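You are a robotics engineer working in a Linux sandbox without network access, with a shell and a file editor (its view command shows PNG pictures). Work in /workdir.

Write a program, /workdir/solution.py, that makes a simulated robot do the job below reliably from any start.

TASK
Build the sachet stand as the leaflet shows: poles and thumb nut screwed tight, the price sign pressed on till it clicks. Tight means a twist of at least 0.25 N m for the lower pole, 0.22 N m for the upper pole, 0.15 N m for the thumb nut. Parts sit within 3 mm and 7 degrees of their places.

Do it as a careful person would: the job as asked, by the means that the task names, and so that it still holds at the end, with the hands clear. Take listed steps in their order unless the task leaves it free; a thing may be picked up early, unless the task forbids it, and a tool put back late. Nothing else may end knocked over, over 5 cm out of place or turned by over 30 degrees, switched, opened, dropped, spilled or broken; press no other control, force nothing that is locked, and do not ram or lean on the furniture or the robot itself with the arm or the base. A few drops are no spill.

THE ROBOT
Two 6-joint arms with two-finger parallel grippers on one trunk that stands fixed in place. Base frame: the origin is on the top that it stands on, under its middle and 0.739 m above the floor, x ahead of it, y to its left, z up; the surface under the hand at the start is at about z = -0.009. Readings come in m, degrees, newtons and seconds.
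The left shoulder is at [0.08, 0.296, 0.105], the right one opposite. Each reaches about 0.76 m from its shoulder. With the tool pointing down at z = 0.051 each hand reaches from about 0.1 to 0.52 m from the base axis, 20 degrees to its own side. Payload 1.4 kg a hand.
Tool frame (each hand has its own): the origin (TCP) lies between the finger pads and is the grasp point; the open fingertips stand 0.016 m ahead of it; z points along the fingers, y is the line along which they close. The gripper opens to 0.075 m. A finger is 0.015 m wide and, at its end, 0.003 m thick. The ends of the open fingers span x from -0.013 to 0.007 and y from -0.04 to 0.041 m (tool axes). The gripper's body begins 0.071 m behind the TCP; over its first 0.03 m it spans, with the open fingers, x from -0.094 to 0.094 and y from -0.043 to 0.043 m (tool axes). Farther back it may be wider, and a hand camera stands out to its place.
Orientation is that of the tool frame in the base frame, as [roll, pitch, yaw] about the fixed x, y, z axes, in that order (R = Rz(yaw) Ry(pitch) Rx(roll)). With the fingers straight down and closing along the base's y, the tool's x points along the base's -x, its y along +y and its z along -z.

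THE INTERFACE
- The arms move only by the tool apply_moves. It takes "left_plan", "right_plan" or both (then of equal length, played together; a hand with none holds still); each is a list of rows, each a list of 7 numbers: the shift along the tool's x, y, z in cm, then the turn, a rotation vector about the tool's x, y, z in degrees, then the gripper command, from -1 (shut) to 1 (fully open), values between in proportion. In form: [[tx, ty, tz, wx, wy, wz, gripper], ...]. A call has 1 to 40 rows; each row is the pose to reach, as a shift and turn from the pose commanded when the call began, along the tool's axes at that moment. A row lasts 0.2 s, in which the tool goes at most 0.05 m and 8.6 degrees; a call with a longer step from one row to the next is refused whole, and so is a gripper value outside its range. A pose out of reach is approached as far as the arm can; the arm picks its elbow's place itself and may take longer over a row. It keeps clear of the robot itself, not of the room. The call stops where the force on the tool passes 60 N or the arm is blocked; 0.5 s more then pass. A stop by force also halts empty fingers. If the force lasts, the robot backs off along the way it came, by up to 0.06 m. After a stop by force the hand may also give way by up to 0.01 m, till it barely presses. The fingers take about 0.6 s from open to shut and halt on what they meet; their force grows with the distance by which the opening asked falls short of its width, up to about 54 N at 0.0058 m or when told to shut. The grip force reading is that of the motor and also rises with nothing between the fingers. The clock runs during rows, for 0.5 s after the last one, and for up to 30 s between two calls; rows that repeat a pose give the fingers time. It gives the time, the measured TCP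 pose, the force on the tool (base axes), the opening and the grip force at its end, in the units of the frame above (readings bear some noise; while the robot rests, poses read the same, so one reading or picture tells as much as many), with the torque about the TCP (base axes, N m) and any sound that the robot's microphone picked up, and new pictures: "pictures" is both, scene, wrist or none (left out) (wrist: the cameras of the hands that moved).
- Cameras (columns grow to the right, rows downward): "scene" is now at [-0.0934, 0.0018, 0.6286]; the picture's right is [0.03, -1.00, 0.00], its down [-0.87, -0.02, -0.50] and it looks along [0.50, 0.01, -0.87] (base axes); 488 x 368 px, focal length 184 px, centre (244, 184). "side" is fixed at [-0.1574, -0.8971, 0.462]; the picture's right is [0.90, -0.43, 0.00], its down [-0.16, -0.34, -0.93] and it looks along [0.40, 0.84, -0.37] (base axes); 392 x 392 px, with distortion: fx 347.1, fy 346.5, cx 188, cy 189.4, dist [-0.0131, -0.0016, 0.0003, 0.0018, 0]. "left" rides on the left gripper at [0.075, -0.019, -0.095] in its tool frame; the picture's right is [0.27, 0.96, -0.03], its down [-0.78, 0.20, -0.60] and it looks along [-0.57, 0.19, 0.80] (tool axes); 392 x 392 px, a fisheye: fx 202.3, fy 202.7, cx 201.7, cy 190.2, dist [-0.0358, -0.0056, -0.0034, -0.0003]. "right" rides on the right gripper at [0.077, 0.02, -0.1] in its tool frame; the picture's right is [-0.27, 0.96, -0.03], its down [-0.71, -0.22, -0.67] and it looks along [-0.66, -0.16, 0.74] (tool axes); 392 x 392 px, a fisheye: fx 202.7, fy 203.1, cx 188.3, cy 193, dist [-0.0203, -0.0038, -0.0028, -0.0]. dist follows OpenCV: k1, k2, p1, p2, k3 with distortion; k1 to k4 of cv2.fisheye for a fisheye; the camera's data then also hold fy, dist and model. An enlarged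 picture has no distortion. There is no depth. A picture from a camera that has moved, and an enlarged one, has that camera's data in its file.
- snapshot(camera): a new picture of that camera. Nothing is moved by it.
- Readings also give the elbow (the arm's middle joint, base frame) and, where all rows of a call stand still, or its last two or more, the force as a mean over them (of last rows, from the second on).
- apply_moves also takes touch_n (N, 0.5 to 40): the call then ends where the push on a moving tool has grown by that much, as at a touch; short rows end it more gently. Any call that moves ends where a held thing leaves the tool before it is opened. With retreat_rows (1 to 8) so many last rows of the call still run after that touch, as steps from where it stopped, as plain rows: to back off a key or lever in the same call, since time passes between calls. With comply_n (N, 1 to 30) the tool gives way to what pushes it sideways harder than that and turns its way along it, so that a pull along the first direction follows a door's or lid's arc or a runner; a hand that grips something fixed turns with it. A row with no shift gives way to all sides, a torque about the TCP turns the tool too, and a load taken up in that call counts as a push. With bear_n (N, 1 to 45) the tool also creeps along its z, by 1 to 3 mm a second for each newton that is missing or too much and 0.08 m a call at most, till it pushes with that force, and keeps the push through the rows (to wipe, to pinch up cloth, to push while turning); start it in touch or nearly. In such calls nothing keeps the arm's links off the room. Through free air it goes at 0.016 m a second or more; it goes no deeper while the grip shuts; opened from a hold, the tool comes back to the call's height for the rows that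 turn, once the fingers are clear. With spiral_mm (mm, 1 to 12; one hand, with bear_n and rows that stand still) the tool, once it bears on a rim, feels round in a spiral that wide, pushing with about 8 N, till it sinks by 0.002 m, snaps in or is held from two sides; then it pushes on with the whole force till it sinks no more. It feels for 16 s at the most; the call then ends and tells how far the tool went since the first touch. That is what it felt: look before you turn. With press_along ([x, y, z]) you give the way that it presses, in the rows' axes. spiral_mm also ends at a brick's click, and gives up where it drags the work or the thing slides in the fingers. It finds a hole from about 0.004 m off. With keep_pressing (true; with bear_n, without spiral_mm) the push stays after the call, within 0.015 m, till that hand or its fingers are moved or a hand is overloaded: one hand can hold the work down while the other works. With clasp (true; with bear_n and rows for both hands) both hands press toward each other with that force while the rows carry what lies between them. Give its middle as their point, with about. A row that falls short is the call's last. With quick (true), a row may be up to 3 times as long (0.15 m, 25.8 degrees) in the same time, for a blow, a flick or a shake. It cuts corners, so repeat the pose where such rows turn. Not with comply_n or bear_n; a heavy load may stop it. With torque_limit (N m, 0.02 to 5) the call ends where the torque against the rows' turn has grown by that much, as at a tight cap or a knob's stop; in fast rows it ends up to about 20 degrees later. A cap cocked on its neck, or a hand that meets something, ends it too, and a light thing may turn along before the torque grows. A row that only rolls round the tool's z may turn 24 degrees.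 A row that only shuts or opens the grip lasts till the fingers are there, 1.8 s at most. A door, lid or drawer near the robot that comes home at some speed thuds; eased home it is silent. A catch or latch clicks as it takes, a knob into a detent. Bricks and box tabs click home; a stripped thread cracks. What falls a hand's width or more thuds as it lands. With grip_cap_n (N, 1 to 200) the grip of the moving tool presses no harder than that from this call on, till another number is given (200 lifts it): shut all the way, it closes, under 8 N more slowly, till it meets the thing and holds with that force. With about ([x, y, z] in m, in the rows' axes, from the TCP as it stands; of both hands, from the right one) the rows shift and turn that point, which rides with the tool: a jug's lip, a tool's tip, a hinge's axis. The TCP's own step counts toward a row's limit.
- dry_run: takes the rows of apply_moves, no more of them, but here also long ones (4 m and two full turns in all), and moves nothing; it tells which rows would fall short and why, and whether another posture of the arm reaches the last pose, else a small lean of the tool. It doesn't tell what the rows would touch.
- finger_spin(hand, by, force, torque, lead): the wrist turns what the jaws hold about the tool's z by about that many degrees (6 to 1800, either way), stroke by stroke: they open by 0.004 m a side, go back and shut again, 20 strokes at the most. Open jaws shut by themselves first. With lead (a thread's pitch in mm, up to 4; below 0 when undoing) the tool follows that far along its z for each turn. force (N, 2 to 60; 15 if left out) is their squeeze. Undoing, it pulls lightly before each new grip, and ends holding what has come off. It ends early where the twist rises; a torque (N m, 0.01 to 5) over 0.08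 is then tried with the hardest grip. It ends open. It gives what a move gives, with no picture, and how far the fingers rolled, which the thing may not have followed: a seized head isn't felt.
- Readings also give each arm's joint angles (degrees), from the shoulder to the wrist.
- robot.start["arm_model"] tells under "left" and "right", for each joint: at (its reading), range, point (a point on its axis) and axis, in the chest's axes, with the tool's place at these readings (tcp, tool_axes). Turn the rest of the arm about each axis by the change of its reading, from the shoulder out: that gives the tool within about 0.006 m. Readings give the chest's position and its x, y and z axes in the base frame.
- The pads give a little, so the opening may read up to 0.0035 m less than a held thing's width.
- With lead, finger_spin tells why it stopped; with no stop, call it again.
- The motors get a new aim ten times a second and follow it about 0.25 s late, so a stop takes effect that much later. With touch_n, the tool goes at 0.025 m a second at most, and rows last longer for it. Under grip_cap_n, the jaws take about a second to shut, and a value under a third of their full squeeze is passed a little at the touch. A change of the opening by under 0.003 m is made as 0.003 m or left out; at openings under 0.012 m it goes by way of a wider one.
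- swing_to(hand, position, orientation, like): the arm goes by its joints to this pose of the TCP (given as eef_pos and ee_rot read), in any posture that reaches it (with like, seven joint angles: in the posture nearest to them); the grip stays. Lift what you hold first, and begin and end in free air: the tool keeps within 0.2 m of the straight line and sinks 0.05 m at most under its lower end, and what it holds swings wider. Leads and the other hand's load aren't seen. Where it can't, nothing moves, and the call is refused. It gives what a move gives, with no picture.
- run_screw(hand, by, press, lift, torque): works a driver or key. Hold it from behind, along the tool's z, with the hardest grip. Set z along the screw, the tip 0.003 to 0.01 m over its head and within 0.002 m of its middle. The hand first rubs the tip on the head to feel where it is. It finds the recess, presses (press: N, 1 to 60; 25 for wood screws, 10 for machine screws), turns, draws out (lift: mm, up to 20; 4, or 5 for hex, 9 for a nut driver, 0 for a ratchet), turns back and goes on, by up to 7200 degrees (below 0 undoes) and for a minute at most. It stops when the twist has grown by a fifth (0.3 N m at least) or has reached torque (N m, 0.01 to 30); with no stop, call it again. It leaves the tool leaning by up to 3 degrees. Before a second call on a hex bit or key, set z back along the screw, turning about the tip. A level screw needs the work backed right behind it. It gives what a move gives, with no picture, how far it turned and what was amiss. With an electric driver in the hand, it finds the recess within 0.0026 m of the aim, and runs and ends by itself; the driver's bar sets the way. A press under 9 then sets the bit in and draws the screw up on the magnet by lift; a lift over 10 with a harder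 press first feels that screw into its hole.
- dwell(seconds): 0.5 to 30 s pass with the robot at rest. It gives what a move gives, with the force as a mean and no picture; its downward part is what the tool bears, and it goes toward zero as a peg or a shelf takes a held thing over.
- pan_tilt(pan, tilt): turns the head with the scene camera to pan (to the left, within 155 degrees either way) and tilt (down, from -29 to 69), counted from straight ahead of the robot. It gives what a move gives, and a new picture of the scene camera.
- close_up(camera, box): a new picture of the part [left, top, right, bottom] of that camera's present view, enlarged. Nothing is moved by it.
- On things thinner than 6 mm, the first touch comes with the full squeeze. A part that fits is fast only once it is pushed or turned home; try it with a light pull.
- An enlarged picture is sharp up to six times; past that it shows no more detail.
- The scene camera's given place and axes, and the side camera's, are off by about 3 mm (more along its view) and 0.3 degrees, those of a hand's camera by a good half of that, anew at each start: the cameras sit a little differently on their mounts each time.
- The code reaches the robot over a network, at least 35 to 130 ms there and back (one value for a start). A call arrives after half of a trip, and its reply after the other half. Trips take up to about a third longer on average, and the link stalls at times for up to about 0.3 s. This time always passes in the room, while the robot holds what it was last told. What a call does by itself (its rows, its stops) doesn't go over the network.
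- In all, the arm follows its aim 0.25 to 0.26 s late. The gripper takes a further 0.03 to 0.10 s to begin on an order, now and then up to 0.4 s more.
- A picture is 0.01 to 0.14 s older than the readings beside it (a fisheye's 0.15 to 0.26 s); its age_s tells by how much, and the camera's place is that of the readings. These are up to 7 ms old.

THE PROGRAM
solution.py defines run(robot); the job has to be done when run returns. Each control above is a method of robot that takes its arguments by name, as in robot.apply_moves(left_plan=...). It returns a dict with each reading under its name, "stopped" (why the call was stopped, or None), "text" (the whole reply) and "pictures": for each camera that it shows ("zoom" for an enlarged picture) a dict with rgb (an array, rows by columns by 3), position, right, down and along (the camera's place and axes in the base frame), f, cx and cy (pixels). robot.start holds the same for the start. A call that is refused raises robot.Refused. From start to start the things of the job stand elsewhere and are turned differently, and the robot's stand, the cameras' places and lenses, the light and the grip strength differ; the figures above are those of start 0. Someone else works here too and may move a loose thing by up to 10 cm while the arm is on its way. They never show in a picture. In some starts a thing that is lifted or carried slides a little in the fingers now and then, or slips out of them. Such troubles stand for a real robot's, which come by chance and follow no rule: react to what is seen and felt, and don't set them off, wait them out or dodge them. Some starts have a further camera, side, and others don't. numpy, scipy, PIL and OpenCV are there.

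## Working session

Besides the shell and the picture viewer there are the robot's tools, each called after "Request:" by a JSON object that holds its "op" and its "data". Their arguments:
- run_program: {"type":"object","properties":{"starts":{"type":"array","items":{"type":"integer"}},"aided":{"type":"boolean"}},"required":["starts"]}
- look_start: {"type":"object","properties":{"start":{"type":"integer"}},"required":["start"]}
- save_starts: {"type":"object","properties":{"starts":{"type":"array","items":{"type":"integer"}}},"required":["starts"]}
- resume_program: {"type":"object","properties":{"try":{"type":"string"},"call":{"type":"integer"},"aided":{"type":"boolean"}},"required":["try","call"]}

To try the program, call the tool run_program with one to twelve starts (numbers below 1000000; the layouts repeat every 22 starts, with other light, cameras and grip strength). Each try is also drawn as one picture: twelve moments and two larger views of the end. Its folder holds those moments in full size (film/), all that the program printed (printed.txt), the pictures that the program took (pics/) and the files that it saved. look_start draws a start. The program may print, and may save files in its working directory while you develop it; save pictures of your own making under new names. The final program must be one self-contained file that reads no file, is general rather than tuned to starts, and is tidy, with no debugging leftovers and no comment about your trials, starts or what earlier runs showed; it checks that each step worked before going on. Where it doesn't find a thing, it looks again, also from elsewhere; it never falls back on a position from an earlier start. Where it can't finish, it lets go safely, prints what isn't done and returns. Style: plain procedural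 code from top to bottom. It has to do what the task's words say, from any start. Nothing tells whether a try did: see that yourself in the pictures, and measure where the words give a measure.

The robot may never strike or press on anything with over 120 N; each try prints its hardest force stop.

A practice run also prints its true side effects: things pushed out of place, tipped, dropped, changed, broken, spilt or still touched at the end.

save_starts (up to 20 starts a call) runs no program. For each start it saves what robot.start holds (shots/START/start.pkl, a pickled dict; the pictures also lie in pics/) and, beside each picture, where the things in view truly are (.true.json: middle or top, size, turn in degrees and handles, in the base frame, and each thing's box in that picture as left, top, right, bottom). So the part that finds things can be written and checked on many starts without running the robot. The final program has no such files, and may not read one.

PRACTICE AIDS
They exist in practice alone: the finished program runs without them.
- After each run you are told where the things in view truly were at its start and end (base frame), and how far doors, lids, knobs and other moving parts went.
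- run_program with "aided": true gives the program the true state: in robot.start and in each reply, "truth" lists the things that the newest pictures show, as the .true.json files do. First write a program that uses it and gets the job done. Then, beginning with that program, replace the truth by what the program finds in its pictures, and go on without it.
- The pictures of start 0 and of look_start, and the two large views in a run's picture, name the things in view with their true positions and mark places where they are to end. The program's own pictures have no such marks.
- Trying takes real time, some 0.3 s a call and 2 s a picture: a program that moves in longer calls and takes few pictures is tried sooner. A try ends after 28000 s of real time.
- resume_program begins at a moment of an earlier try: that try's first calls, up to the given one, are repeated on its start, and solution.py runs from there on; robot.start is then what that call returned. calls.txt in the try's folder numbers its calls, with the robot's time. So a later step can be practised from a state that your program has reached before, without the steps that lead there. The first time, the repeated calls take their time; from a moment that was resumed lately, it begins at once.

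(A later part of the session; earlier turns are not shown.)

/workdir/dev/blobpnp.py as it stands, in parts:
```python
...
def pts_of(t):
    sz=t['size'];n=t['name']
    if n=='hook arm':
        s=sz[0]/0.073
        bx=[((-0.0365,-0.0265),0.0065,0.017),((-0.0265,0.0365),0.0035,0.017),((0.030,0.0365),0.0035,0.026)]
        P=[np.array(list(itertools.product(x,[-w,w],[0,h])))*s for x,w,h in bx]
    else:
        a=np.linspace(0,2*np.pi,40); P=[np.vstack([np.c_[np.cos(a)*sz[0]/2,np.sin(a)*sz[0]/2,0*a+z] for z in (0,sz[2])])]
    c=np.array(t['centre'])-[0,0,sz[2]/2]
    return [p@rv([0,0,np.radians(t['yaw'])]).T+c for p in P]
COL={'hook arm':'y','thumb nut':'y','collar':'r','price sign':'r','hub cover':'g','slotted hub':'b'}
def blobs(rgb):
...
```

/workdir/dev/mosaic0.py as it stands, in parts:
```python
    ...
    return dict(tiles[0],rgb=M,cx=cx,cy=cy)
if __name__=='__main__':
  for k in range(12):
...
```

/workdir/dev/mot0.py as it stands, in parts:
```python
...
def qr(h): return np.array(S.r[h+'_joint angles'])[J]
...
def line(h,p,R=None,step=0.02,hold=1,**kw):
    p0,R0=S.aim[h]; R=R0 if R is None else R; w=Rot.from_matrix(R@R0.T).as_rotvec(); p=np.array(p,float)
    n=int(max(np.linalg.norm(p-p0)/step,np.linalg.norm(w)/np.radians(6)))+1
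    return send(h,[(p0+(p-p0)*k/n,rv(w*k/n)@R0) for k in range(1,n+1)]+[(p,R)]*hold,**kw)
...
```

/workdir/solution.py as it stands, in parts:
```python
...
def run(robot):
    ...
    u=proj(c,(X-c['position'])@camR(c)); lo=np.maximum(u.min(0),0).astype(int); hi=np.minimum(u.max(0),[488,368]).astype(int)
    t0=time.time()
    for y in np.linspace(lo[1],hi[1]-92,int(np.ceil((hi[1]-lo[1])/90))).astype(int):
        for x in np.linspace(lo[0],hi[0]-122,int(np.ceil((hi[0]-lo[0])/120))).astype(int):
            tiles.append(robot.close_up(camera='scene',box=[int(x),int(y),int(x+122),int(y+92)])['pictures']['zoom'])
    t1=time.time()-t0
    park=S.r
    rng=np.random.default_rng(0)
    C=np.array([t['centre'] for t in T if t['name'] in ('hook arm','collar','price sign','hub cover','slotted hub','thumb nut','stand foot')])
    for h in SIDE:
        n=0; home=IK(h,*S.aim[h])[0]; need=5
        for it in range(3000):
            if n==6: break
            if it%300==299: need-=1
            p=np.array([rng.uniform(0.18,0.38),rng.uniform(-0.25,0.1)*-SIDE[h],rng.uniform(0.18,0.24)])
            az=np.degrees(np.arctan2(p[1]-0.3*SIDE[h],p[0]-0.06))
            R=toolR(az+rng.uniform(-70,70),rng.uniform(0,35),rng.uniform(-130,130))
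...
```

View /workdir/tmp/a.png

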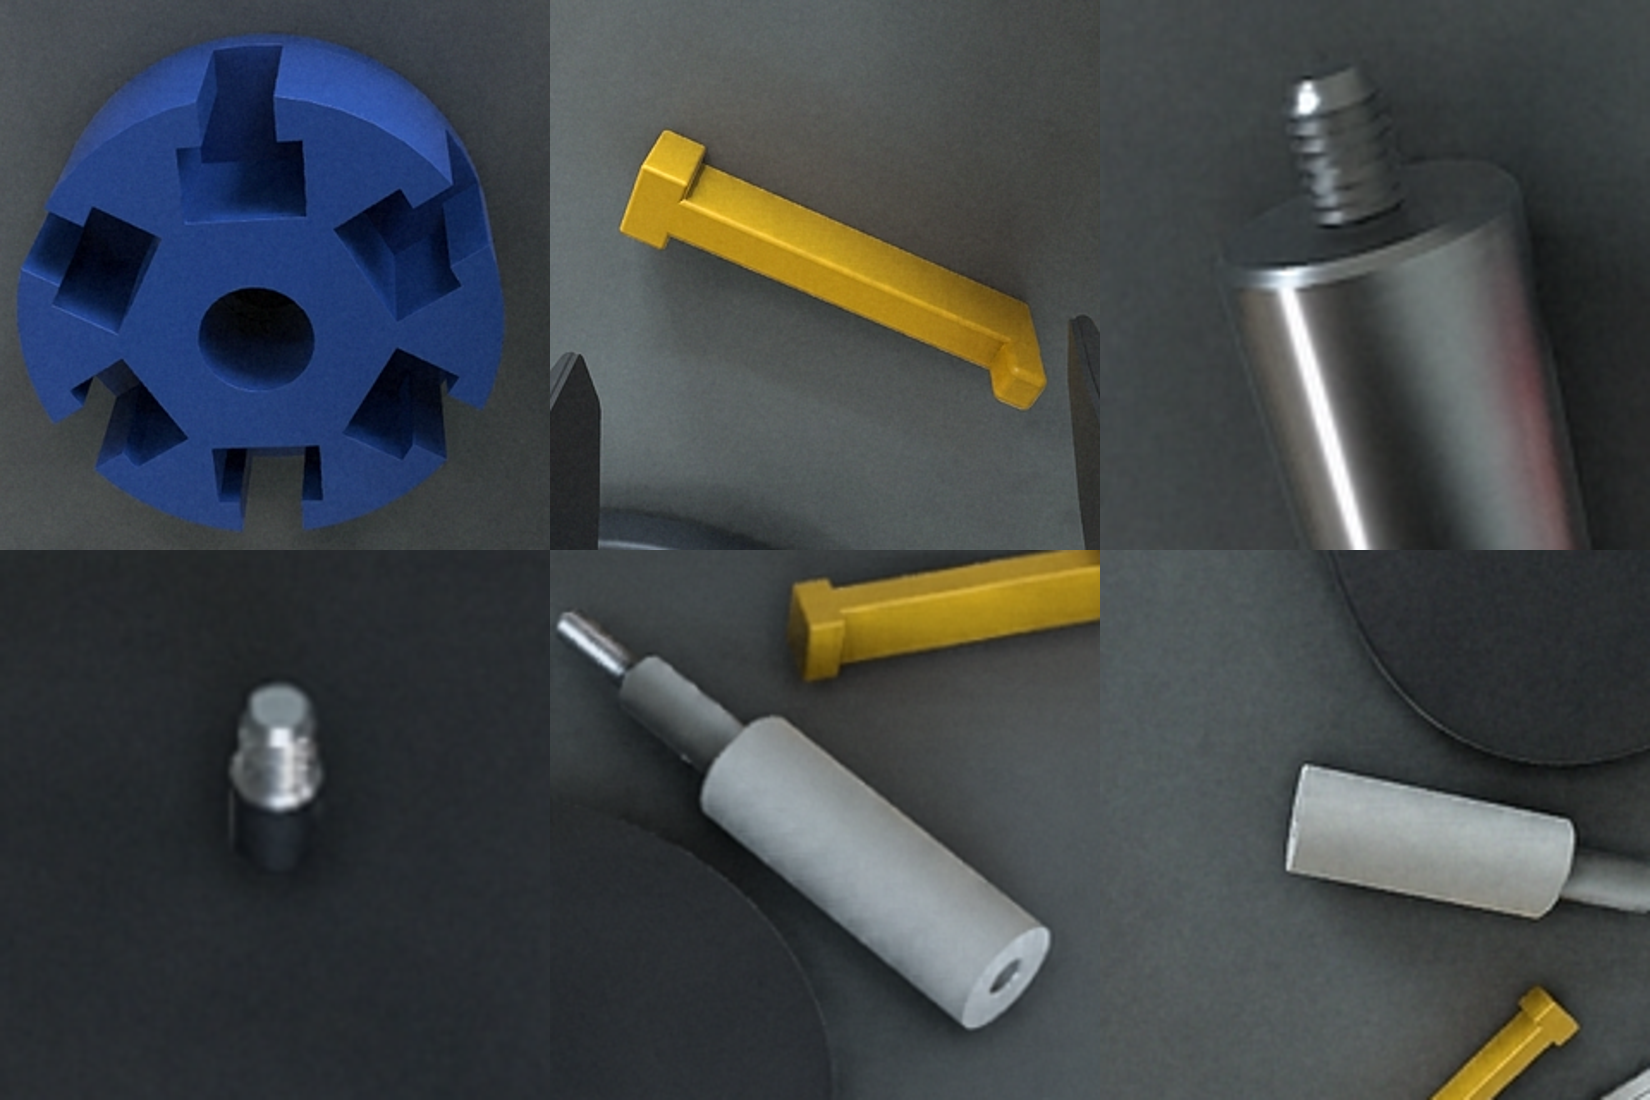

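```bash
cd /workdir && cat > src/a_head.py <<'E'
"""Builds the sachet stand: collar, two poles, hub, six hooks, cover, thumb nut and price sign.

One Kalman filter holds the poses of all parts together with the errors of both arms and of the cameras.
It is fed by fitting the parts' outlines to enlarged pictures. Poses are 4 x 4 matrices in metres,
joint angles are in degrees, and the drawings of the parts and of the arm are in millimetres.
"""
import itertools
from types import SimpleNamespace as Record

import cv2
import numpy as np
from scipy.linalg import block_diag
from scipy.spatial import ConvexHull
from scipy.spatial.transform import Rotation

MM, DEG = 0.001, np.pi / 180
inverse, norm = np.linalg.inv, np.linalg.norm
W = Record()
E
cat > src/b_geometry.py <<'E'


# ---------------------------------------------------------------- geometry

def shift(x, y, z):
    T = np.eye(4)
    T[:3, 3] = x, y, z
    return T


def turn(axis, degrees):
    """Rotation about "x", "y" or "z"; an array of angles gives an array of poses."""
    angle = np.radians(degrees)
    i = "xyz".index(axis)
    j, k = (i + 1) % 3, (i + 2) % 3
    T = np.zeros(np.shape(angle) + (4, 4))
    T[..., i, i] = T[..., 3, 3] = 1
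    T[..., j, j] = T[..., k, k] = np.cos(angle)
    T[..., k, j], T[..., j, k] = np.sin(angle), -np.sin(angle)
    return T


def pose_from(position, rotation):
    T = shift(*position)
    T[:3, :3] = rotation.as_matrix()
    return T


def carry(T, points):
    return points @ np.swapaxes(T[..., :3, :3], -1, -2) + T[..., None, :3, 3]


def nudged(T, step):
    """T shifted by step[:3] and turned about its own origin by step[3:], both in its parent's axes."""
    moved = shift(*(T[:3, 3] + step[:3]))
    moved[:3, :3] = cv2.Rodrigues(np.array(step[3:6], float))[0] @ T[:3, :3]
    return moved


def gap(A, B):
    """The step that nudges A onto B."""
    return np.r_[B[:3, 3] - A[:3, 3], Rotation.from_matrix(B[:3, :3] @ A[:3, :3].T).as_rotvec()]


def heading(vector):
    return np.degrees(np.arctan2(vector[1], vector[0]))


def wrapped(degrees, period=360):
    return (degrees + period / 2) % period - period / 2


def solid(points):
    """The convex body round the points (mm), as corners and as planes."""
    corners = np.array(points, float) * MM
    return Record(corners=corners, planes=np.unique(ConvexHull(corners).equations.round(6), axis=0))


def ring(radius, z, sides=48):
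    angles = np.arange(sides + 1) * 2 * np.pi / sides
    return np.c_[radius * np.cos(angles), radius * np.sin(angles), np.full(sides + 1, z)]


def lathe(*profile, sides=48):
    return solid(np.vstack([ring(radius, z, sides)[1:] for radius, z in profile]))


def disc(radius, low, high, bevel=0.0, sides=48):
    return lathe((radius - bevel, low), (radius, low + bevel), (radius, high - bevel), (radius - bevel, high), sides=sides)


def block(xs, ys, zs, bevel=0.0):
    corners = np.array(list(itertools.product(xs, ys, zs)), float)
    inward = bevel * np.sign(corners.mean(0) - corners)
    return solid(np.vstack([corners + inward * (1 - keep) for keep in np.eye(3)]))


# ---------------------------------------------------------------- the arms

JOINT_RANGE = np.array([[-148, -88, 2, -88, -88, -118], [148, 118, 175, 88, 88, 118]])


def link_poses(arm, q):
    """Turret, upper arm, forearm, wrist, neck and tool for the joint angles q (one set or many)."""
    turret = shift(*arm.base) @ turn("z", q[..., 0])
    upper = turret @ shift(0.02, 0, 0.105) @ turn("y", q[..., 1])
    fore = upper @ shift(0, 0, 0.264) @ turn("y", q[..., 2] - 90)
    wrist = fore @ shift(0.245, 0, 0.06) @ turn("y", q[..., 3] - 90)
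    neck = wrist @ shift(0, 0, -0.074) @ turn("x", q[..., 4])
    tool = neck @ turn("z", q[..., 5]) @ shift(-0.044, 0, -0.1663) @ turn("y", 180)
    return turret, upper, fore, wrist, neck, tool


def joints_for(arm, T):
    """Joint angles that put the tool at T (one pose or many); NaN where it is out of reach."""
    neck = T[..., :3, 3] + T[..., :3, :3] @ [-0.044, 0, -0.1663] - arm.base
    swing = np.degrees(np.arctan2(neck[..., 1], neck[..., 0]))
    M = turn("z", -swing) @ T @ turn("y", 180)
    pitch = np.arctan2(M[..., 0, 2], M[..., 2, 2])
    out = np.hypot(neck[..., 0], neck[..., 1]) + 0.074 * np.sin(pitch) - 0.02
    up = neck[..., 2] + 0.074 * np.cos(pitch) - 0.105
    upper, fore = 0.264, np.hypot(0.245, 0.06)
    cosine = (out ** 2 + up ** 2 - upper ** 2 - fore ** 2) / (2 * upper * fore)
    bend = np.arccos(np.where(np.abs(cosine) <= 1, cosine, np.nan))
    shoulder = np.arctan2(out, up) - np.arctan2(fore * np.sin(bend), upper + fore * np.cos(bend))
    elbow = bend + np.arctan2(0.06, 0.245)
    lean, roll = np.arcsin(np.clip(-M[..., 1, 2], -1, 1)), np.arctan2(M[..., 1, 0], M[..., 1, 1])
    return np.degrees(np.stack([swing * DEG, shoulder, elbow, pitch - shoulder - elbow + np.pi, lean, roll], -1))


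def joint_margin(q):
    """Degrees left to the nearest joint stop; negative beyond one or out of reach."""
    return np.nan_to_num(np.minimum(q - JOINT_RANGE[0], JOINT_RANGE[1] - q).min(-1), nan=-99)


def hand_solids(opening, margin):
    """Fingers and gripper body in the tool frame, for an opening and a margin in mm."""
    side = [(7, 16, 3), (-6, 16, 3), (-19, 0, 5), (-35, -20, 9), (-55, -40, 14), (7, -40, 18), (-85, -62, 22), (7, -62, 22)]
    fingers = [solid([(x + np.sign(x) * margin, sign * (opening / 2 + y), z + margin)
                      for x, z, thick in side for y in (-margin, thick + margin)]) for sign in (1, -1)]
    return fingers + [block((-95, 8 + margin), (-60, 60), (-85, -62))]


# ---------------------------------------------------------------- the kit

def kind(colour, solids, marks=()):
    """A part's drawing. The marks are the edges that show within its upward faces."""
    corners = np.vstack([s.corners for s in solids])
    middle = (corners.min(0) + corners.max(0)) / 2
    return Record(colour=colour, solids=solids, marks=[np.array(line, float) * MM for line in marks], corners=corners,
                  middle=middle, radius=norm(corners - middle, axis=1).max(), height=corners[:, 2].max())


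T_SLOT = np.array([(28.6, -4.4), (24, -4.4), (24, -7.4), (14.5, -7.4), (14.5, 7.4), (24, 7.4), (24, 4.4), (28.6, 4.4)])
HUB_TOP = np.vstack([np.c_[T_SLOT, np.full(8, 22)], ring(29, 22)[2:7]])
HUES = {"red": (-2, 26), "yellow": (45, 24), "green": (130, 45), "blue": (220, 30)}
KINDS = {
    "foot": kind("dark", [disc(70, 0, 12, 1.2, 96), lathe((4, 28), (4, 39), (2.8, 42)), disc(5, 12, 28)], [ring(2.8, 42)]),
    "collar": kind("red", [disc(21, 0, 14, 0.7)], [ring(5.7, 14)]),
    "lower pole": kind("steel", [disc(12.5, 0, 70, 0.7), lathe((4, 70), (4, 81), (2.8, 84))], [ring(12, 70)]),
    "upper pole": kind("white", [disc(12.5, 0, 70, 0.7), disc(6, 70, 100), lathe((4, 100), (4, 123.7), (2.8, 126.7))]),
    "hub": kind("blue", [disc(29, 0, 22)], [ring(6.7, 22), *carry(turn("z", np.arange(6) * 60), HUB_TOP)]),
    "hook": kind("yellow", [block((-4, 4), (-6.6, 6.6), (0, 17), 0.4), block((0, 70), (-3.6, 3.6), (0, 17), 0.4),
                            block((63.5, 70), (-3.6, 3.6), (10, 26.5), 0.4)]),
    "cover": kind("green", [disc(29, 0, 8, 0.7)], [ring(6.7, 8)]),
    "nut": kind("yellow", [disc(14, 0, 12, 0.5, 12)], [ring(4.4, 12)]),
    "sign": kind("red", [disc(22, 0, 33, 1.8)]),
}
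E
cat > src/c_estimate.py <<'E'


# ---------------------------------------------------------------- the estimate

def spread(shift_mm, turn_deg):
    """Standard deviations of a pose, each given as one number or as three."""
    return np.r_[np.broadcast_to(shift_mm, 3) * MM, np.broadcast_to(turn_deg, 3) * DEG]


def add_unknowns(sigmas):
    first = len(W.x)
    W.x, W.P = np.r_[W.x, np.zeros(len(sigmas))], block_diag(W.P, np.diag(np.square(sigmas)))
    return slice(first, len(W.x))


def add_frame(parent, pose, sigmas, **more):
    """A frame with an uncertain pose in its parent, which is another frame, an arm's tool or None (the base)."""
    W.frames.append(Record(parent=parent, pose=pose, slot=add_unknowns(sigmas), **more))
    return W.frames[-1]


def is_arm(frame):
    return hasattr(frame, "base")


def size():
    """How large the kit is against its drawings."""
    return 1 + W.x[0]


def joint_errors(arm, q):
    """Matrix that turns the state into the joints' errors: offset, sag under load, backlash and a loose rest."""
    links = link_poses(arm, q)
    hand = links[5][:3, 3] + links[5][:3, :3] @ [-0.044, 0, -0.11]
    axes = np.array([links[k][:3, i] for k, i in ((0, 2), (1, 1), (2, 1), (3, 1), (4, 0), (4, 2))])
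    pivots = np.array([links[k][:3, 3] for k in (0, 1, 2, 3, 4, 4)])
    E = np.zeros((6, len(W.x)))
    E[:, arm.offset] = E[:, arm.loose] = np.eye(6)
    E[:, arm.sag] = np.diag(np.cross(hand - pivots, axes)[:, 2])
    E[:, arm.backlash] = np.diag(arm.sense)
    return E


def locate(frame):
    """A frame's pose in the base frame, and its twist about the base's origin per unit of the state."""
    if frame is None:
        return np.eye(4), np.zeros((6, len(W.x)))
    if is_arm(frame):
        E = joint_errors(frame, frame.q)
        links = link_poses(frame, frame.q + E @ W.x)
        axes = np.array([links[k][:3, i] for k, i in ((0, 2), (1, 1), (2, 1), (3, 1), (4, 0), (4, 2))])
        pivots = np.array([links[k][:3, 3] for k in (0, 1, 2, 3, 4, 4)])
        return links[5], np.c_[np.cross(pivots, axes), axes].T @ E * DEG
    above, J = locate(frame.parent)
    T, R = above @ frame.pose, above[:3, :3]
    J[:, frame.slot] += np.block([[R, np.cross(T[:3, 3], R.T).T], [np.zeros((3, 3)), R]])
    return T, J


def where(frame):
    return locate(frame)[0]


def relation(frame, viewer):
    """The pose of a frame as another sees it, and the nudge of that pose per unit of the state."""
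    (T, J), (V, K) = locate(frame), locate(viewer)
    J -= K
    J[:3] += np.cross(J[3:].T, T[:3, 3]).T
    return inverse(V) @ T, np.r_[V[:3, :3].T @ J[:3], V[:3, :3].T @ J[3:]]


def doubt(frame, viewer):
    H = relation(frame, viewer)[1]
    return np.sqrt(np.abs(np.diag(H @ W.P @ H.T)))


def surprise(H, misfit):
    """Squared Mahalanobis length of a measurement whose rows have unit noise."""
    return misfit @ np.linalg.solve(H @ W.P @ H.T + np.eye(len(H)), misfit)


def absorb(H, misfit):
    """Kalman update with a measurement whose rows have unit noise."""
    gain = np.linalg.solve(H @ W.P @ H.T + np.eye(len(H)), H @ W.P).T
    keep = np.eye(len(W.x)) - gain @ H
    W.x, W.P = W.x + gain @ misfit, keep @ W.P @ keep.T + gain @ gain.T
    for frame in W.frames:
        frame.pose, W.x[frame.slot] = nudged(frame.pose, W.x[frame.slot]), 0


def loosen(frame, sigmas):
    W.P[frame.slot, frame.slot] += np.diag(np.square(sigmas))


def reset(frame, parent, pose, sigmas):
    frame.parent, frame.pose = parent, pose
    W.P[frame.slot] = W.P[:, frame.slot] = 0
    loosen(frame, sigmas)


def attach(frame, parent, sigmas):
    """From now on the frame rides on this parent; it may have moved by the sigmas in the change."""
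    frame.pose, H = relation(frame, parent)
    F = np.eye(len(W.x))
    F[frame.slot] = H
    frame.parent, W.P = parent, F @ W.P @ F.T
    loosen(frame, sigmas)


def note_joints(arm, q):
    """Take a new reading of the joints; what was known of the looseness of a joint fades as it turns."""
    moved = q - arm.q
    arm.q, arm.sense = q, np.clip(arm.sense + moved / 0.3, -1, 1)
    keep = np.ones(len(W.x))
    keep[arm.loose] = np.exp(-np.sqrt(np.abs(moved) / 25))
    W.x, W.P = W.x * keep, W.P * np.outer(keep, keep)
    W.P[arm.loose, arm.loose] += np.diag((1 - keep[arm.loose] ** 2) * LOOSE ** 2)


LOOSE = np.array([0.15, 0.15, 0.15, 0.2, 0.2, 0.2])


def read_pose(reply, name):
    return pose_from(reply[name + "_eef_pos"], Rotation.from_euler("xyz", reply[name + "_ee_rot"], degrees=True))


def lens_pose(picture):
    return pose_from(picture["position"], Rotation.from_matrix(np.c_[picture["right"], picture["down"], picture["along"]]))


def begin(robot):
    """Set up the estimate from the first readings."""
    W.robot, W.reply, W.frames, W.parts, W.arms, W.scenery = robot, robot.start, [], [], [], []
    W.x, W.P = np.zeros(1), np.array([[0.04 ** 2]])
    W.table = add_frame(None, shift(0, 0, -0.005), spread((0, 0, 7), 0))
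    pictures = robot.start["pictures"]
    W.head = add_frame(None, lens_pose(pictures["scene"]), spread(0, 0))
    W.scene = add_frame(W.head, np.eye(4), spread((3, 3, 5), 0.3), name="scene")
    for name, side in (("left", 1), ("right", -1)):
        arm = Record(name=name, side=side, base=np.array([0.06, 0.3 * side, 0]), aim=read_pose(robot.start, name),
                     sense=np.zeros(6), grip=1.0, opening=robot.start[name + "_grip_width"],
                     offset=add_unknowns(np.full(6, 1.8)), sag=add_unknowns(np.array([0, 2, 2, 2, 2, 2.0])),
                     backlash=add_unknowns(np.full(6, 0.15)), loose=add_unknowns(LOOSE))
        arm.q = joints_for(arm, arm.aim)
        arm.camera = add_frame(arm, inverse(arm.aim) @ lens_pose(pictures[name]), spread(2, 0.2), name=name)
        W.arms.append(arm)
    for camera in (W.scene, W.arms[0].camera, W.arms[1].camera):
        camera.lens = pictures[camera.name]
        pixels = camera.lens["rgb"].reshape(-1, 3).astype(np.float32)
        pixels = pixels[(pixels.min(1) > 40) & (pixels.max(1) < 220)]
        camera.balance = np.median(pixels.mean(1, keepdims=True) / pixels, axis=0)
E
cat > src/d_vision.py <<'E'


# ---------------------------------------------------------------- seeing

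def developed(camera, picture):
    return Record(camera=camera, rgb=picture["rgb"] * camera.balance, f=picture["f"],
                  centre=np.array([picture["cx"], picture["cy"]]) - 0.5, slopes={})


def pixels_of(view, points):
    return view.centre + view.f * points[:, :2] / np.maximum(points[:, 2:], 0.01)


def rays_of(view, pixels):
    return np.c_[(pixels - view.centre) / view.f, np.ones(len(pixels))]


def lens_pixels(camera, points):
    """Where points, given in a camera's axes, lie in its whole picture."""
    lens, flat = camera.lens, np.maximum(np.hypot(points[:, 0], points[:, 1]), 1e-9)
    angle = np.minimum(np.arctan2(flat, points[:, 2]), 1.45)
    if lens.get("model") == "fisheye":
        out = angle * (1 + sum(k * angle ** (2 * n + 2) for n, k in enumerate(lens["dist"])))
    else:
        out = np.tan(angle)
    return [lens["cx"], lens["cy"]] + lens["f"] * points[:, :2] * (out / flat)[:, None]


def tint(rgb, colour):
    """How strongly each pixel has the colour, from 0 to about 1, whatever its brightness."""
    hue, saturation, value = cv2.split(cv2.cvtColor(rgb, cv2.COLOR_RGB2HSV))
    middle, width = HUES[colour]
    return saturation * value / (value + 25) * np.clip((width - np.abs(wrapped(hue - middle))) / 8, 0, 1)


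def slopes(view, colour, shrink):
    """Downhill gradient of a colour's tint, or else of the brightness, in the picture made smaller."""
    key = colour if colour in HUES else "grey", shrink
    if key not in view.slopes:
        rgb = cv2.resize(view.rgb, None, fx=1 / shrink, fy=1 / shrink, interpolation=cv2.INTER_AREA)
        rgb = cv2.GaussianBlur(rgb, (0, 0), 0.9)
        level = tint(rgb, colour) if colour in HUES else np.log(rgb.mean(2) + 25)
        view.slopes[key] = np.dstack([cv2.Sobel(level, -1, 1, 0), cv2.Sobel(level, -1, 0, 1)]) / -8
    return view.slopes[key]


def response(view, edges, pixels, shrink):
    """Slope across each edge at its pixels (edges x tries x 2), and how much that looks like the edge (0 to 1)."""
    at = ((pixels + 0.5) / shrink - 0.5).astype(np.float32)
    slope = cv2.remap(slopes(view, edges.colour, shrink), at, None, cv2.INTER_LINEAR)
    if edges.mark.any():
        slope[edges.mark] = cv2.remap(slopes(view, "grey", shrink), at[edges.mark], None, cv2.INTER_LINEAR)
    across = slope[..., 0] * edges.normal[:, :1] + slope[..., 1] * edges.normal[:, 1:]
    falling, rising = {"dark": (0.5, 1), "white": (1, 0.7), "steel": (1, 1)}.get(edges.colour, (1, 0))
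    weight = np.where(edges.mark[:, None], 1, np.where(across > 0, falling, rising)).astype(np.float32)
    floor = np.where(edges.mark | (edges.colour not in HUES), 0.012, 0.03).astype(np.float32)[:, None]
    return np.abs(across) * weight, weight * (across ** 2 / (slope[..., 0] ** 2 + slope[..., 1] ** 2 + floor ** 2)) ** 1.5


def scaled(T):
    return T @ np.diag([size(), size(), size(), 1])


def entry_depth(planes, rays):
    """Depth at which each ray from the origin enters a convex body; infinite where it misses."""
    slope = rays @ planes[:, :3].T
    depth = -planes[:, 3] / np.where(slope == 0, 1e-12, slope)
    enters, leaves = np.where(slope < 0, depth, 0).max(1), np.where(slope >= 0, depth, np.inf).min(1)
    return np.where(enters < leaves, enters, np.inf)


def screens(camera, part, seen_at):
    """What could hide the part from the camera: (planes in the camera's axes, whether it has the part's colour)."""
    eye = inverse(where(camera))
    bodies = [(scaled(where(other)), other.kind.solids, other.kind.colour == part.kind.colour)
              for other in W.parts if other is not part and other.found]
    for arm in W.arms:
        links = link_poses(arm, arm.q + joint_errors(arm, arm.q) @ W.x)
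        bodies.append((links[5], hand_solids(round(arm.opening / MM), 1.5 if camera is arm.camera else 3), False))
        if camera is not arm.camera:
            bodies += [(links[k], [body], False) for k, body in ARM_SOLIDS]
    middle = carry(seen_at, part.kind.middle[None])[0]
    half = 1.5 * part.kind.radius * norm(middle) / middle[2] ** 2
    found = []
    for T, solids, alike in bodies:
        for body in solids:
            corners = carry(eye @ T, body.corners)
            off = corners[:, :2] / np.maximum(corners[:, 2:], 0.001) - middle[:2] / middle[2]
            if (off.min(0) < half).all() and (off.max(0) > -half).all():
                found.append((body.planes @ inverse(eye @ T), alike))
    return found


def outline(view, shape, T, hiding, count):
    """About so many points on the visible edges of a shape that has the pose T in the camera's axes."""
    X, lines, owners = scaled(T), [], []
    for k, body in enumerate(shape.solids):
        corners = carry(X, body.corners)
        order = cv2.convexHull(pixels_of(view, corners).astype(np.float32), returnPoints=False)[:, 0]
        lines.append(corners[np.r_[order, order[0]]])
        owners += [k] * len(order)
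    if T[:3, 2] @ carry(X, np.array([[0, 0, shape.height]]))[0] < -0.25 * norm(T[:3, 3]):
        lines += [carry(X, mark) for mark in shape.marks]
        owners += [-1] * sum(len(mark) - 1 for mark in shape.marks)
    starts, ends = np.vstack([line[:-1] for line in lines]), np.vstack([line[1:] for line in lines])
    along = pixels_of(view, ends) - pixels_of(view, starts)
    length = norm(along, axis=1) + 1e-9
    marks = np.interp((np.arange(count) + 0.5) / count * length.sum(), np.r_[0, length.cumsum()], np.arange(len(length) + 1))
    k = marks.astype(int)
    points = starts[k] + (marks - k)[:, None] * (ends[k] - starts[k])
    normal, owner = along[k] @ [[0, -1], [1, 0]] / length[k, None], np.array(owners)[k]
    pixels = pixels_of(view, points)
    beside = rays_of(view, pixels + normal * (0.3 * MM * view.f / points[:, 2:]))
    own = np.ones(count, bool)
    for k, body in enumerate(shape.solids):
        depth = entry_depth(body.planes @ inverse(X), beside)
        alike = (owner >= 0) & (shape.colour in HUES)
        own &= (owner == k) | np.where(alike, np.isinf(depth), depth > points[:, 2] - 1.5 * MM)
    shown = own & ((pixels > 3) & (pixels < np.array(view.rgb.shape[1::-1]) - 4)).all(1)
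    for planes, alike in hiding:
        depth = entry_depth(planes, beside)
        shown &= np.isinf(depth) if alike else depth > points[:, 2] - 1.5 * MM
    return Record(points=points[shown], pixels=pixels[shown], normal=normal[shown].astype(np.float32),
                  mark=owner[shown] < 0, colour=shape.colour, share=shown.sum() / max(own.sum(), 1), whole=own.sum())


def best_shift(view, edges, covariance):
    """The shift in the picture, within three standard deviations, that lays the edges best on it, and its score."""
    reach = 3 * np.sqrt(np.diag(covariance))
    shrink = int(np.clip(reach.max() / 20, 1, max(1, np.ptp(edges.pixels, axis=0).max() / 25)))
    steps = [np.arange(-n, n + 1) * 1.5 * shrink for n in np.minimum(reach / (1.5 * shrink), 60).astype(int)]
    shifts = np.stack(np.meshgrid(*steps), -1).reshape(-1, 2)
    distance = ((shifts @ inverse(covariance)) * shifts).sum(1)
    shifts, distance = shifts[distance <= 9], distance[distance <= 9]
    score = response(view, edges, edges.pixels[:, None] + shifts, shrink)[1].mean(0) * (1 - 0.015 * distance)
    return shifts[score.argmax()], score.max()


def edge_rates(view, edges, origin):
    """Pixels by which each edge moves outward per nudge of its part, per change of size and per bloom of the outline."""
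    points, normal = edges.points, edges.normal
    push = np.c_[normal, -(normal * points[:, :2]).sum(1) / points[:, 2]] * view.f / points[:, 2:]
    return np.c_[push, np.cross(points - origin, push), (push * (points - origin)).sum(1) / size(), ~edges.mark]


def fit_edges(view, shape, T, covariance, hiding, window):
    """Pull a shape from the pose T onto the picture's edges, held by the covariance of its pose and size."""
    sizes, axes = np.linalg.eigh(block_diag(covariance, 0.7 ** 2))
    root, step, offsets = axes * np.sqrt(np.maximum(sizes, 0)), np.zeros(8), np.arange(-9, 10)
    for width in (window, max(window / 2, 2.5), 2.5, 1.5):
        pose, shrink, taken = nudged(T, step), max(1, round(width / 3)), np.r_[step[:6], 0, 0]
        edges = outline(view, shape, pose, hiding, 200)
        if len(edges.points) < 12:
            return None
        rates = edge_rates(view, edges, pose[:3, 3])
        tries = (rates @ (step - taken))[:, None] + offsets * shrink
        slope, like = response(view, edges, edges.pixels[:, None] + edges.normal[:, None] * tries[..., None], shrink)
        before, here, after = slope[:, :-2], slope[:, 1:-1], slope[:, 2:]
        like = like[:, 1:-1] * ((here >= before) & (here > after)) * np.sqrt(here / (slope.max(1, keepdims=True) + 1e-6))
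        peaks = tries[:, 1:-1] + shrink * np.clip((after - before) / np.maximum(4 * here - 2 * before - 2 * after, 1e-6), -1, 1)
        for narrow in (1, 0.8, 0.65, 0.5):
            weights = like * np.exp(-0.5 * ((peaks - (rates @ (step - taken))[:, None]) / (width * narrow)) ** 2)
            misfit, weight = peaks[np.arange(len(peaks)), weights.argmax(1)], weights.max(1)
            noise = np.hypot(0.4, 0.1 * MM * view.f / edges.points[:, 2].mean()) * np.sqrt(edges.whole / 16)
            A = rates @ root * np.sqrt(weight)[:, None] / noise
            step = root @ np.linalg.solve(A.T @ A + np.eye(8), A.T @ ((misfit + rates @ taken) * np.sqrt(weight) / noise))
    rows = np.c_[rates[:, [7]], rates[:, :7], misfit + rates[:, :6] @ (taken - step)[:6]] * np.sqrt(weight)[:, None] / noise
    rows = np.linalg.qr(np.r_[rows, np.eye(9)[:1] / 0.7], mode="r")[1:8, 1:]
    return Record(pose=nudged(T, step), rates=rows[:, :7], misfit=rows[:, 7], support=weight.mean(), share=edges.share,
                  edges=edges, weight=weight, found=edges.pixels + edges.normal * misfit[:, None])


def with_size(H):
    return np.r_[H, np.eye(1, len(W.x))]


def match(view, part, play, draws=0):
    """Fit a part that may have moved by its play, from its estimated pose and so many others near that."""
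    T, H = relation(part, view.camera)
    H = with_size(H)
    covariance = 2 * H @ W.P @ H.T + (H[:, part.slot] * play ** 2) @ H[:, part.slot].T + np.diag(np.r_[spread(0.3, 0.3), 0] ** 2)
    middle = carry(scaled(T), part.kind.middle[None])
    if middle[0, 2] < 0.03:
        return None
    hiding = screens(view.camera, part, T)
    cross = Record(points=np.repeat(middle, 2, 0), normal=np.eye(2), mark=np.ones(2, bool))
    rates = edge_rates(view, cross, T[:3, 3])[:, :7]
    scatter = rates @ covariance @ rates.T + np.eye(2)
    gain = covariance @ rates.T @ inverse(scatter)
    steps = np.random.default_rng(0).multivariate_normal(np.zeros(7), covariance, draws + 1, check_valid="ignore")
    steps[0], starts = 0, []
    for step in steps - steps @ rates.T @ gain.T:
        edges = outline(view, part.kind, nudged(T, step), hiding, 90)
        if len(edges.points) >= 8:
            moved, score = best_shift(view, edges, scatter)
            starts.append((score * edges.share ** 0.3, nudged(T, step + gain @ moved)))
    starts.sort(key=lambda start: -start[0])
    window = np.clip(np.sqrt(scatter.trace()) / 2, 3, 9)
    fits = [fit_edges(view, part.kind, pose, covariance, hiding, window) for _, pose in starts[:3]]
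    return max(filter(None, fits), key=lambda fit: fit.support * fit.share ** 0.3, default=None)


def measurement(camera, part, fit):
    """A fit as rows for the Kalman filter."""
    T, H = relation(part, camera)
    blur = fit.rates[:, :6] * spread(0.1 + 0.3 * norm(T[:3, 3]), 0.25)
    whiten = inverse(np.linalg.cholesky(np.eye(7) + blur @ blur.T))
    return whiten @ fit.rates @ with_size(H), whiten @ (fit.misfit + fit.rates[:, :6] @ gap(T, fit.pose))


ARM_SOLIDS = [(0, block((-45, 60), (-45, 45), (0, 145))), (1, block((-40, 40), (-45, 45), (0, 305))),
              (2, block((-40, 280), (-42, 42), (-20, 100))), (3, block((-35, 85), (-35, 35), (-110, 35))),
              (5, block((-76, -12), (-32, 32), (-200, -85))), (5, block((-15, 105), (-35, 35), (-135, -95)))]
E
cat > dev/lib.py <<'E'
import glob,pickle,sys,os
import numpy as np, cv2
def load(upto='z'):
    G={'__name__':'sol'}
    for f in sorted(glob.glob('/workdir/src/?_*.py')):
        if os.path.basename(f)[0]<=upto: exec(compile(open(f).read(),f,'exec'),G)
    return G
NAMES={'stand foot':'foot','collar':'collar','slotted hub':'hub','hook arm':'hook','hub cover':'cover','lower pole':'lower pole','upper pole':'upper pole','thumb nut':'nut','price sign':'sign'}
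def true_scale(truth):
    N={'stand foot':[140,140,42],'hook arm':[74],'slotted hub':[58],'upper pole':[25,25,126.7],'lower pole':[25,25,84]}
    a=b=0
    for t in truth:
        for n,s in zip(N.get(t['name'],[]),t['size']): a+=n*s*1000;b+=n*n
    return a/b
def draw(view,fits,k=1.0,label=''):
    im=cv2.resize(np.clip(view.rgb*1.3,0,255).astype(np.uint8),None,fx=k,fy=k,interpolation=cv2.INTER_CUBIC)
    for fit in fits:
        if fit is None: continue
        for u,w in zip(fit.edges.pixels,fit.weight):
            cv2.circle(im,tuple(np.round(((u+.5)*k-.5)*16).astype(int)),14,(255,255,255) if w>0.3 else (255,0,255),-1,cv2.LINE_AA,4)
    cv2.putText(im,label,(2,12),0,0.42,(255,255,0),1,cv2.LINE_AA)
    return im
def sheet(ims,cols,out='/workdir/tmp/a.png'):
    h=max(i.shape[0] for i in ims);w=max(i.shape[1] for i in ims)
    M=np.zeros((h*((len(ims)+cols-1)//cols),w*cols,3),np.uint8)
    for k,i in enumerate(ims): M[k//cols*h:k//cols*h+i.shape[0],k%cols*w:k%cols*w+i.shape[1]]=i
    cv2.imwrite(out,M[...,::-1])
E
cat > dev/t5.py <<'E'
import sys; sys.path.insert(0,'dev')
from lib import *
globals().update(G:=load('d'))
np.set_printoptions(precision=2,suppress=True,linewidth=170)
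s,log=pickle.load(open('runs/005_start6/log.pkl','rb'))
begin(Record(start=s)); sc=true_scale(s['truth']); W.x[0]=sc-1; W.P[0,0]=0.003**2; print(sc)
def tpose(t):
    k=KINDS[NAMES[t['name']]]
    R=turn('z',t['yaw'])
    if t['tilt']>45: return shift(*t['centre'][:2],0.0125*sc)@R@turn('y',90)@shift(0,0,-k.middle[2]*sc)
    return shift(*t['centre'][:2],0)@R@shift(-k.middle[0]*sc,0,0)
for t in s['truth']:
    if t['name'] in NAMES:
        W.parts.append(add_frame(W.table,tpose(t),spread((1,1,0),(0,0,1)),name=NAMES[t['name']],kind=KINDS[NAMES[t['name']]],found=True,t=t))
W.table.pose[2,3]=-0.009
ims=[];keep=[]
for i in [5,8,11,14,17,26,29,2,20,6,7,3,4,15,16,13,0,1,27,28,24,25,18,19]:
    c,t,r,z=log[i]
    for a in W.arms: note_joints(a,joints_for(a,read_pose(r,a.name))); a.opening=r[a.name+'_grip_width']
    cam={'scene':W.scene,'left':W.arms[0].camera,'right':W.arms[1].camera}[c]
    if c!='scene':
        a=cam.parent; note_joints(a,joints_for(a,lens_pose(z['pictures']['zoom'])@inverse(lens_pose(cam.lens))@read_pose(s,c)))
    v=developed(cam,z['pictures']['zoom']); p=[p for p in W.parts if p.t['centre']==t['centre']][0]
    f=match(v,p,spread((1,1,0),(0,0,2)),6)
    H,m=measurement(cam,p,f); su=surprise(H,m)
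    print(i,c,p.name,'sup %.2f share %.2f sur %.1f'%(f.support,f.share,su),'f',v.f,'size %.4f'%size(),'z %.1f'%(W.table.pose[2,3]*1e3))
    if f.support>0.3: absorb(H,m)
    keep.append((i,v,p.name,f))
    if c!='scene' or p.name in('foot',): ims.append(draw(v,[f],1.2,str(i))[:470,:470])
sheet(ims,4)
pickle.dump([(i,v.rgb,v.f,v.centre,n,f.pose) for i,v,n,f in keep],open('tmp/geo.pkl','wb'))
E
time python dev/t5.py
```

```text
1.0666739693766758
5 scene collar sup 0.82 share 1.00 sur 1.7 f 1648.2 size 1.0667 z -9.0
8 scene hub sup 0.51 share 0.29 sur 0.7 f 1498.3 size 1.0666 z -14.4
11 scene hook sup 0.84 share 1.00 sur 0.8 f 1329.2 size 1.0666 z -13.9
14 scene hook sup 0.87 share 1.00 sur 2.0 f 1351.0 size 1.0667 z -13.4
17 scene cover sup 0.80 share 1.00 sur 2.4 f 1420.8 size 1.0656 z -13.9
26 scene nut sup 0.71 share 1.00 sur 2.6 f 1445.8 size 1.0658 z -13.6
29 scene sign sup 0.76 share 1.00 sur 12.7 f 1716.9 size 1.0654 z -13.4
2 scene foot sup 0.51 share 1.00 sur 0.5 f 1396.8 size 1.0664 z -13.7
20 scene lower pole sup 0.69 share 1.00 sur 1.2 f 1648.2 size 1.0661 z -14.0
6 right hub sup 0.42 share 1.00 sur 4.7 f 710.4 size 1.0657 z -13.9
7 right hub sup 0.43 share 1.00 sur 10.6 f 736.6 size 1.0655 z -11.8
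3 right collar sup 0.75 share 1.00 sur 7.9 f 918.2 size 1.0654 z -11.7
4 right collar sup 0.77 share 1.00 sur 1.6 f 942.7 size 1.0649 z -8.7
15 right cover sup 0.78 share 1.00 sur 2.0 f 662.5 size 1.0647 z -8.9
16 right cover sup 0.76 share 1.00 sur 3.7 f 676.7 size 1.0647 z -9.7
13 right hook sup 0.85 share 1.00 sur 3.7 f 525.5 size 1.0644 z -9.3
0 right foot sup 0.47 share 0.93 sur 6.5 f 202.5 size 1.0644 z -8.7
1 right foot sup 0.43 share 0.95 sur 13.5 f 196.8 size 1.0642 z -8.7
27 left sign sup 0.80 share 1.00 sur 14.4 f 860.2 size 1.0643 z -8.9
28 left sign sup 0.65 share 0.78 sur 3.1 f 839.7 size 1.0644 z -10.9
24 left nut sup 0.20 share 0.86 sur 50.7 f 1391.1 size 1.0643 z -11.3
25 left nut sup 0.05 share 1.00 sur 4.0 f 1407.4 size 1.0643 z -11.3
18 left lower pole sup 0.59 share 1.00 sur 7.2 f 425.5 size 1.0643 z -11.3
19 left lower pole sup 0.44 share 1.00 sur 13.4 f 411.8 size 1.0643 z -11.2
real	0m2.046s
user	0m3.022s
sys	0m0.329s
```

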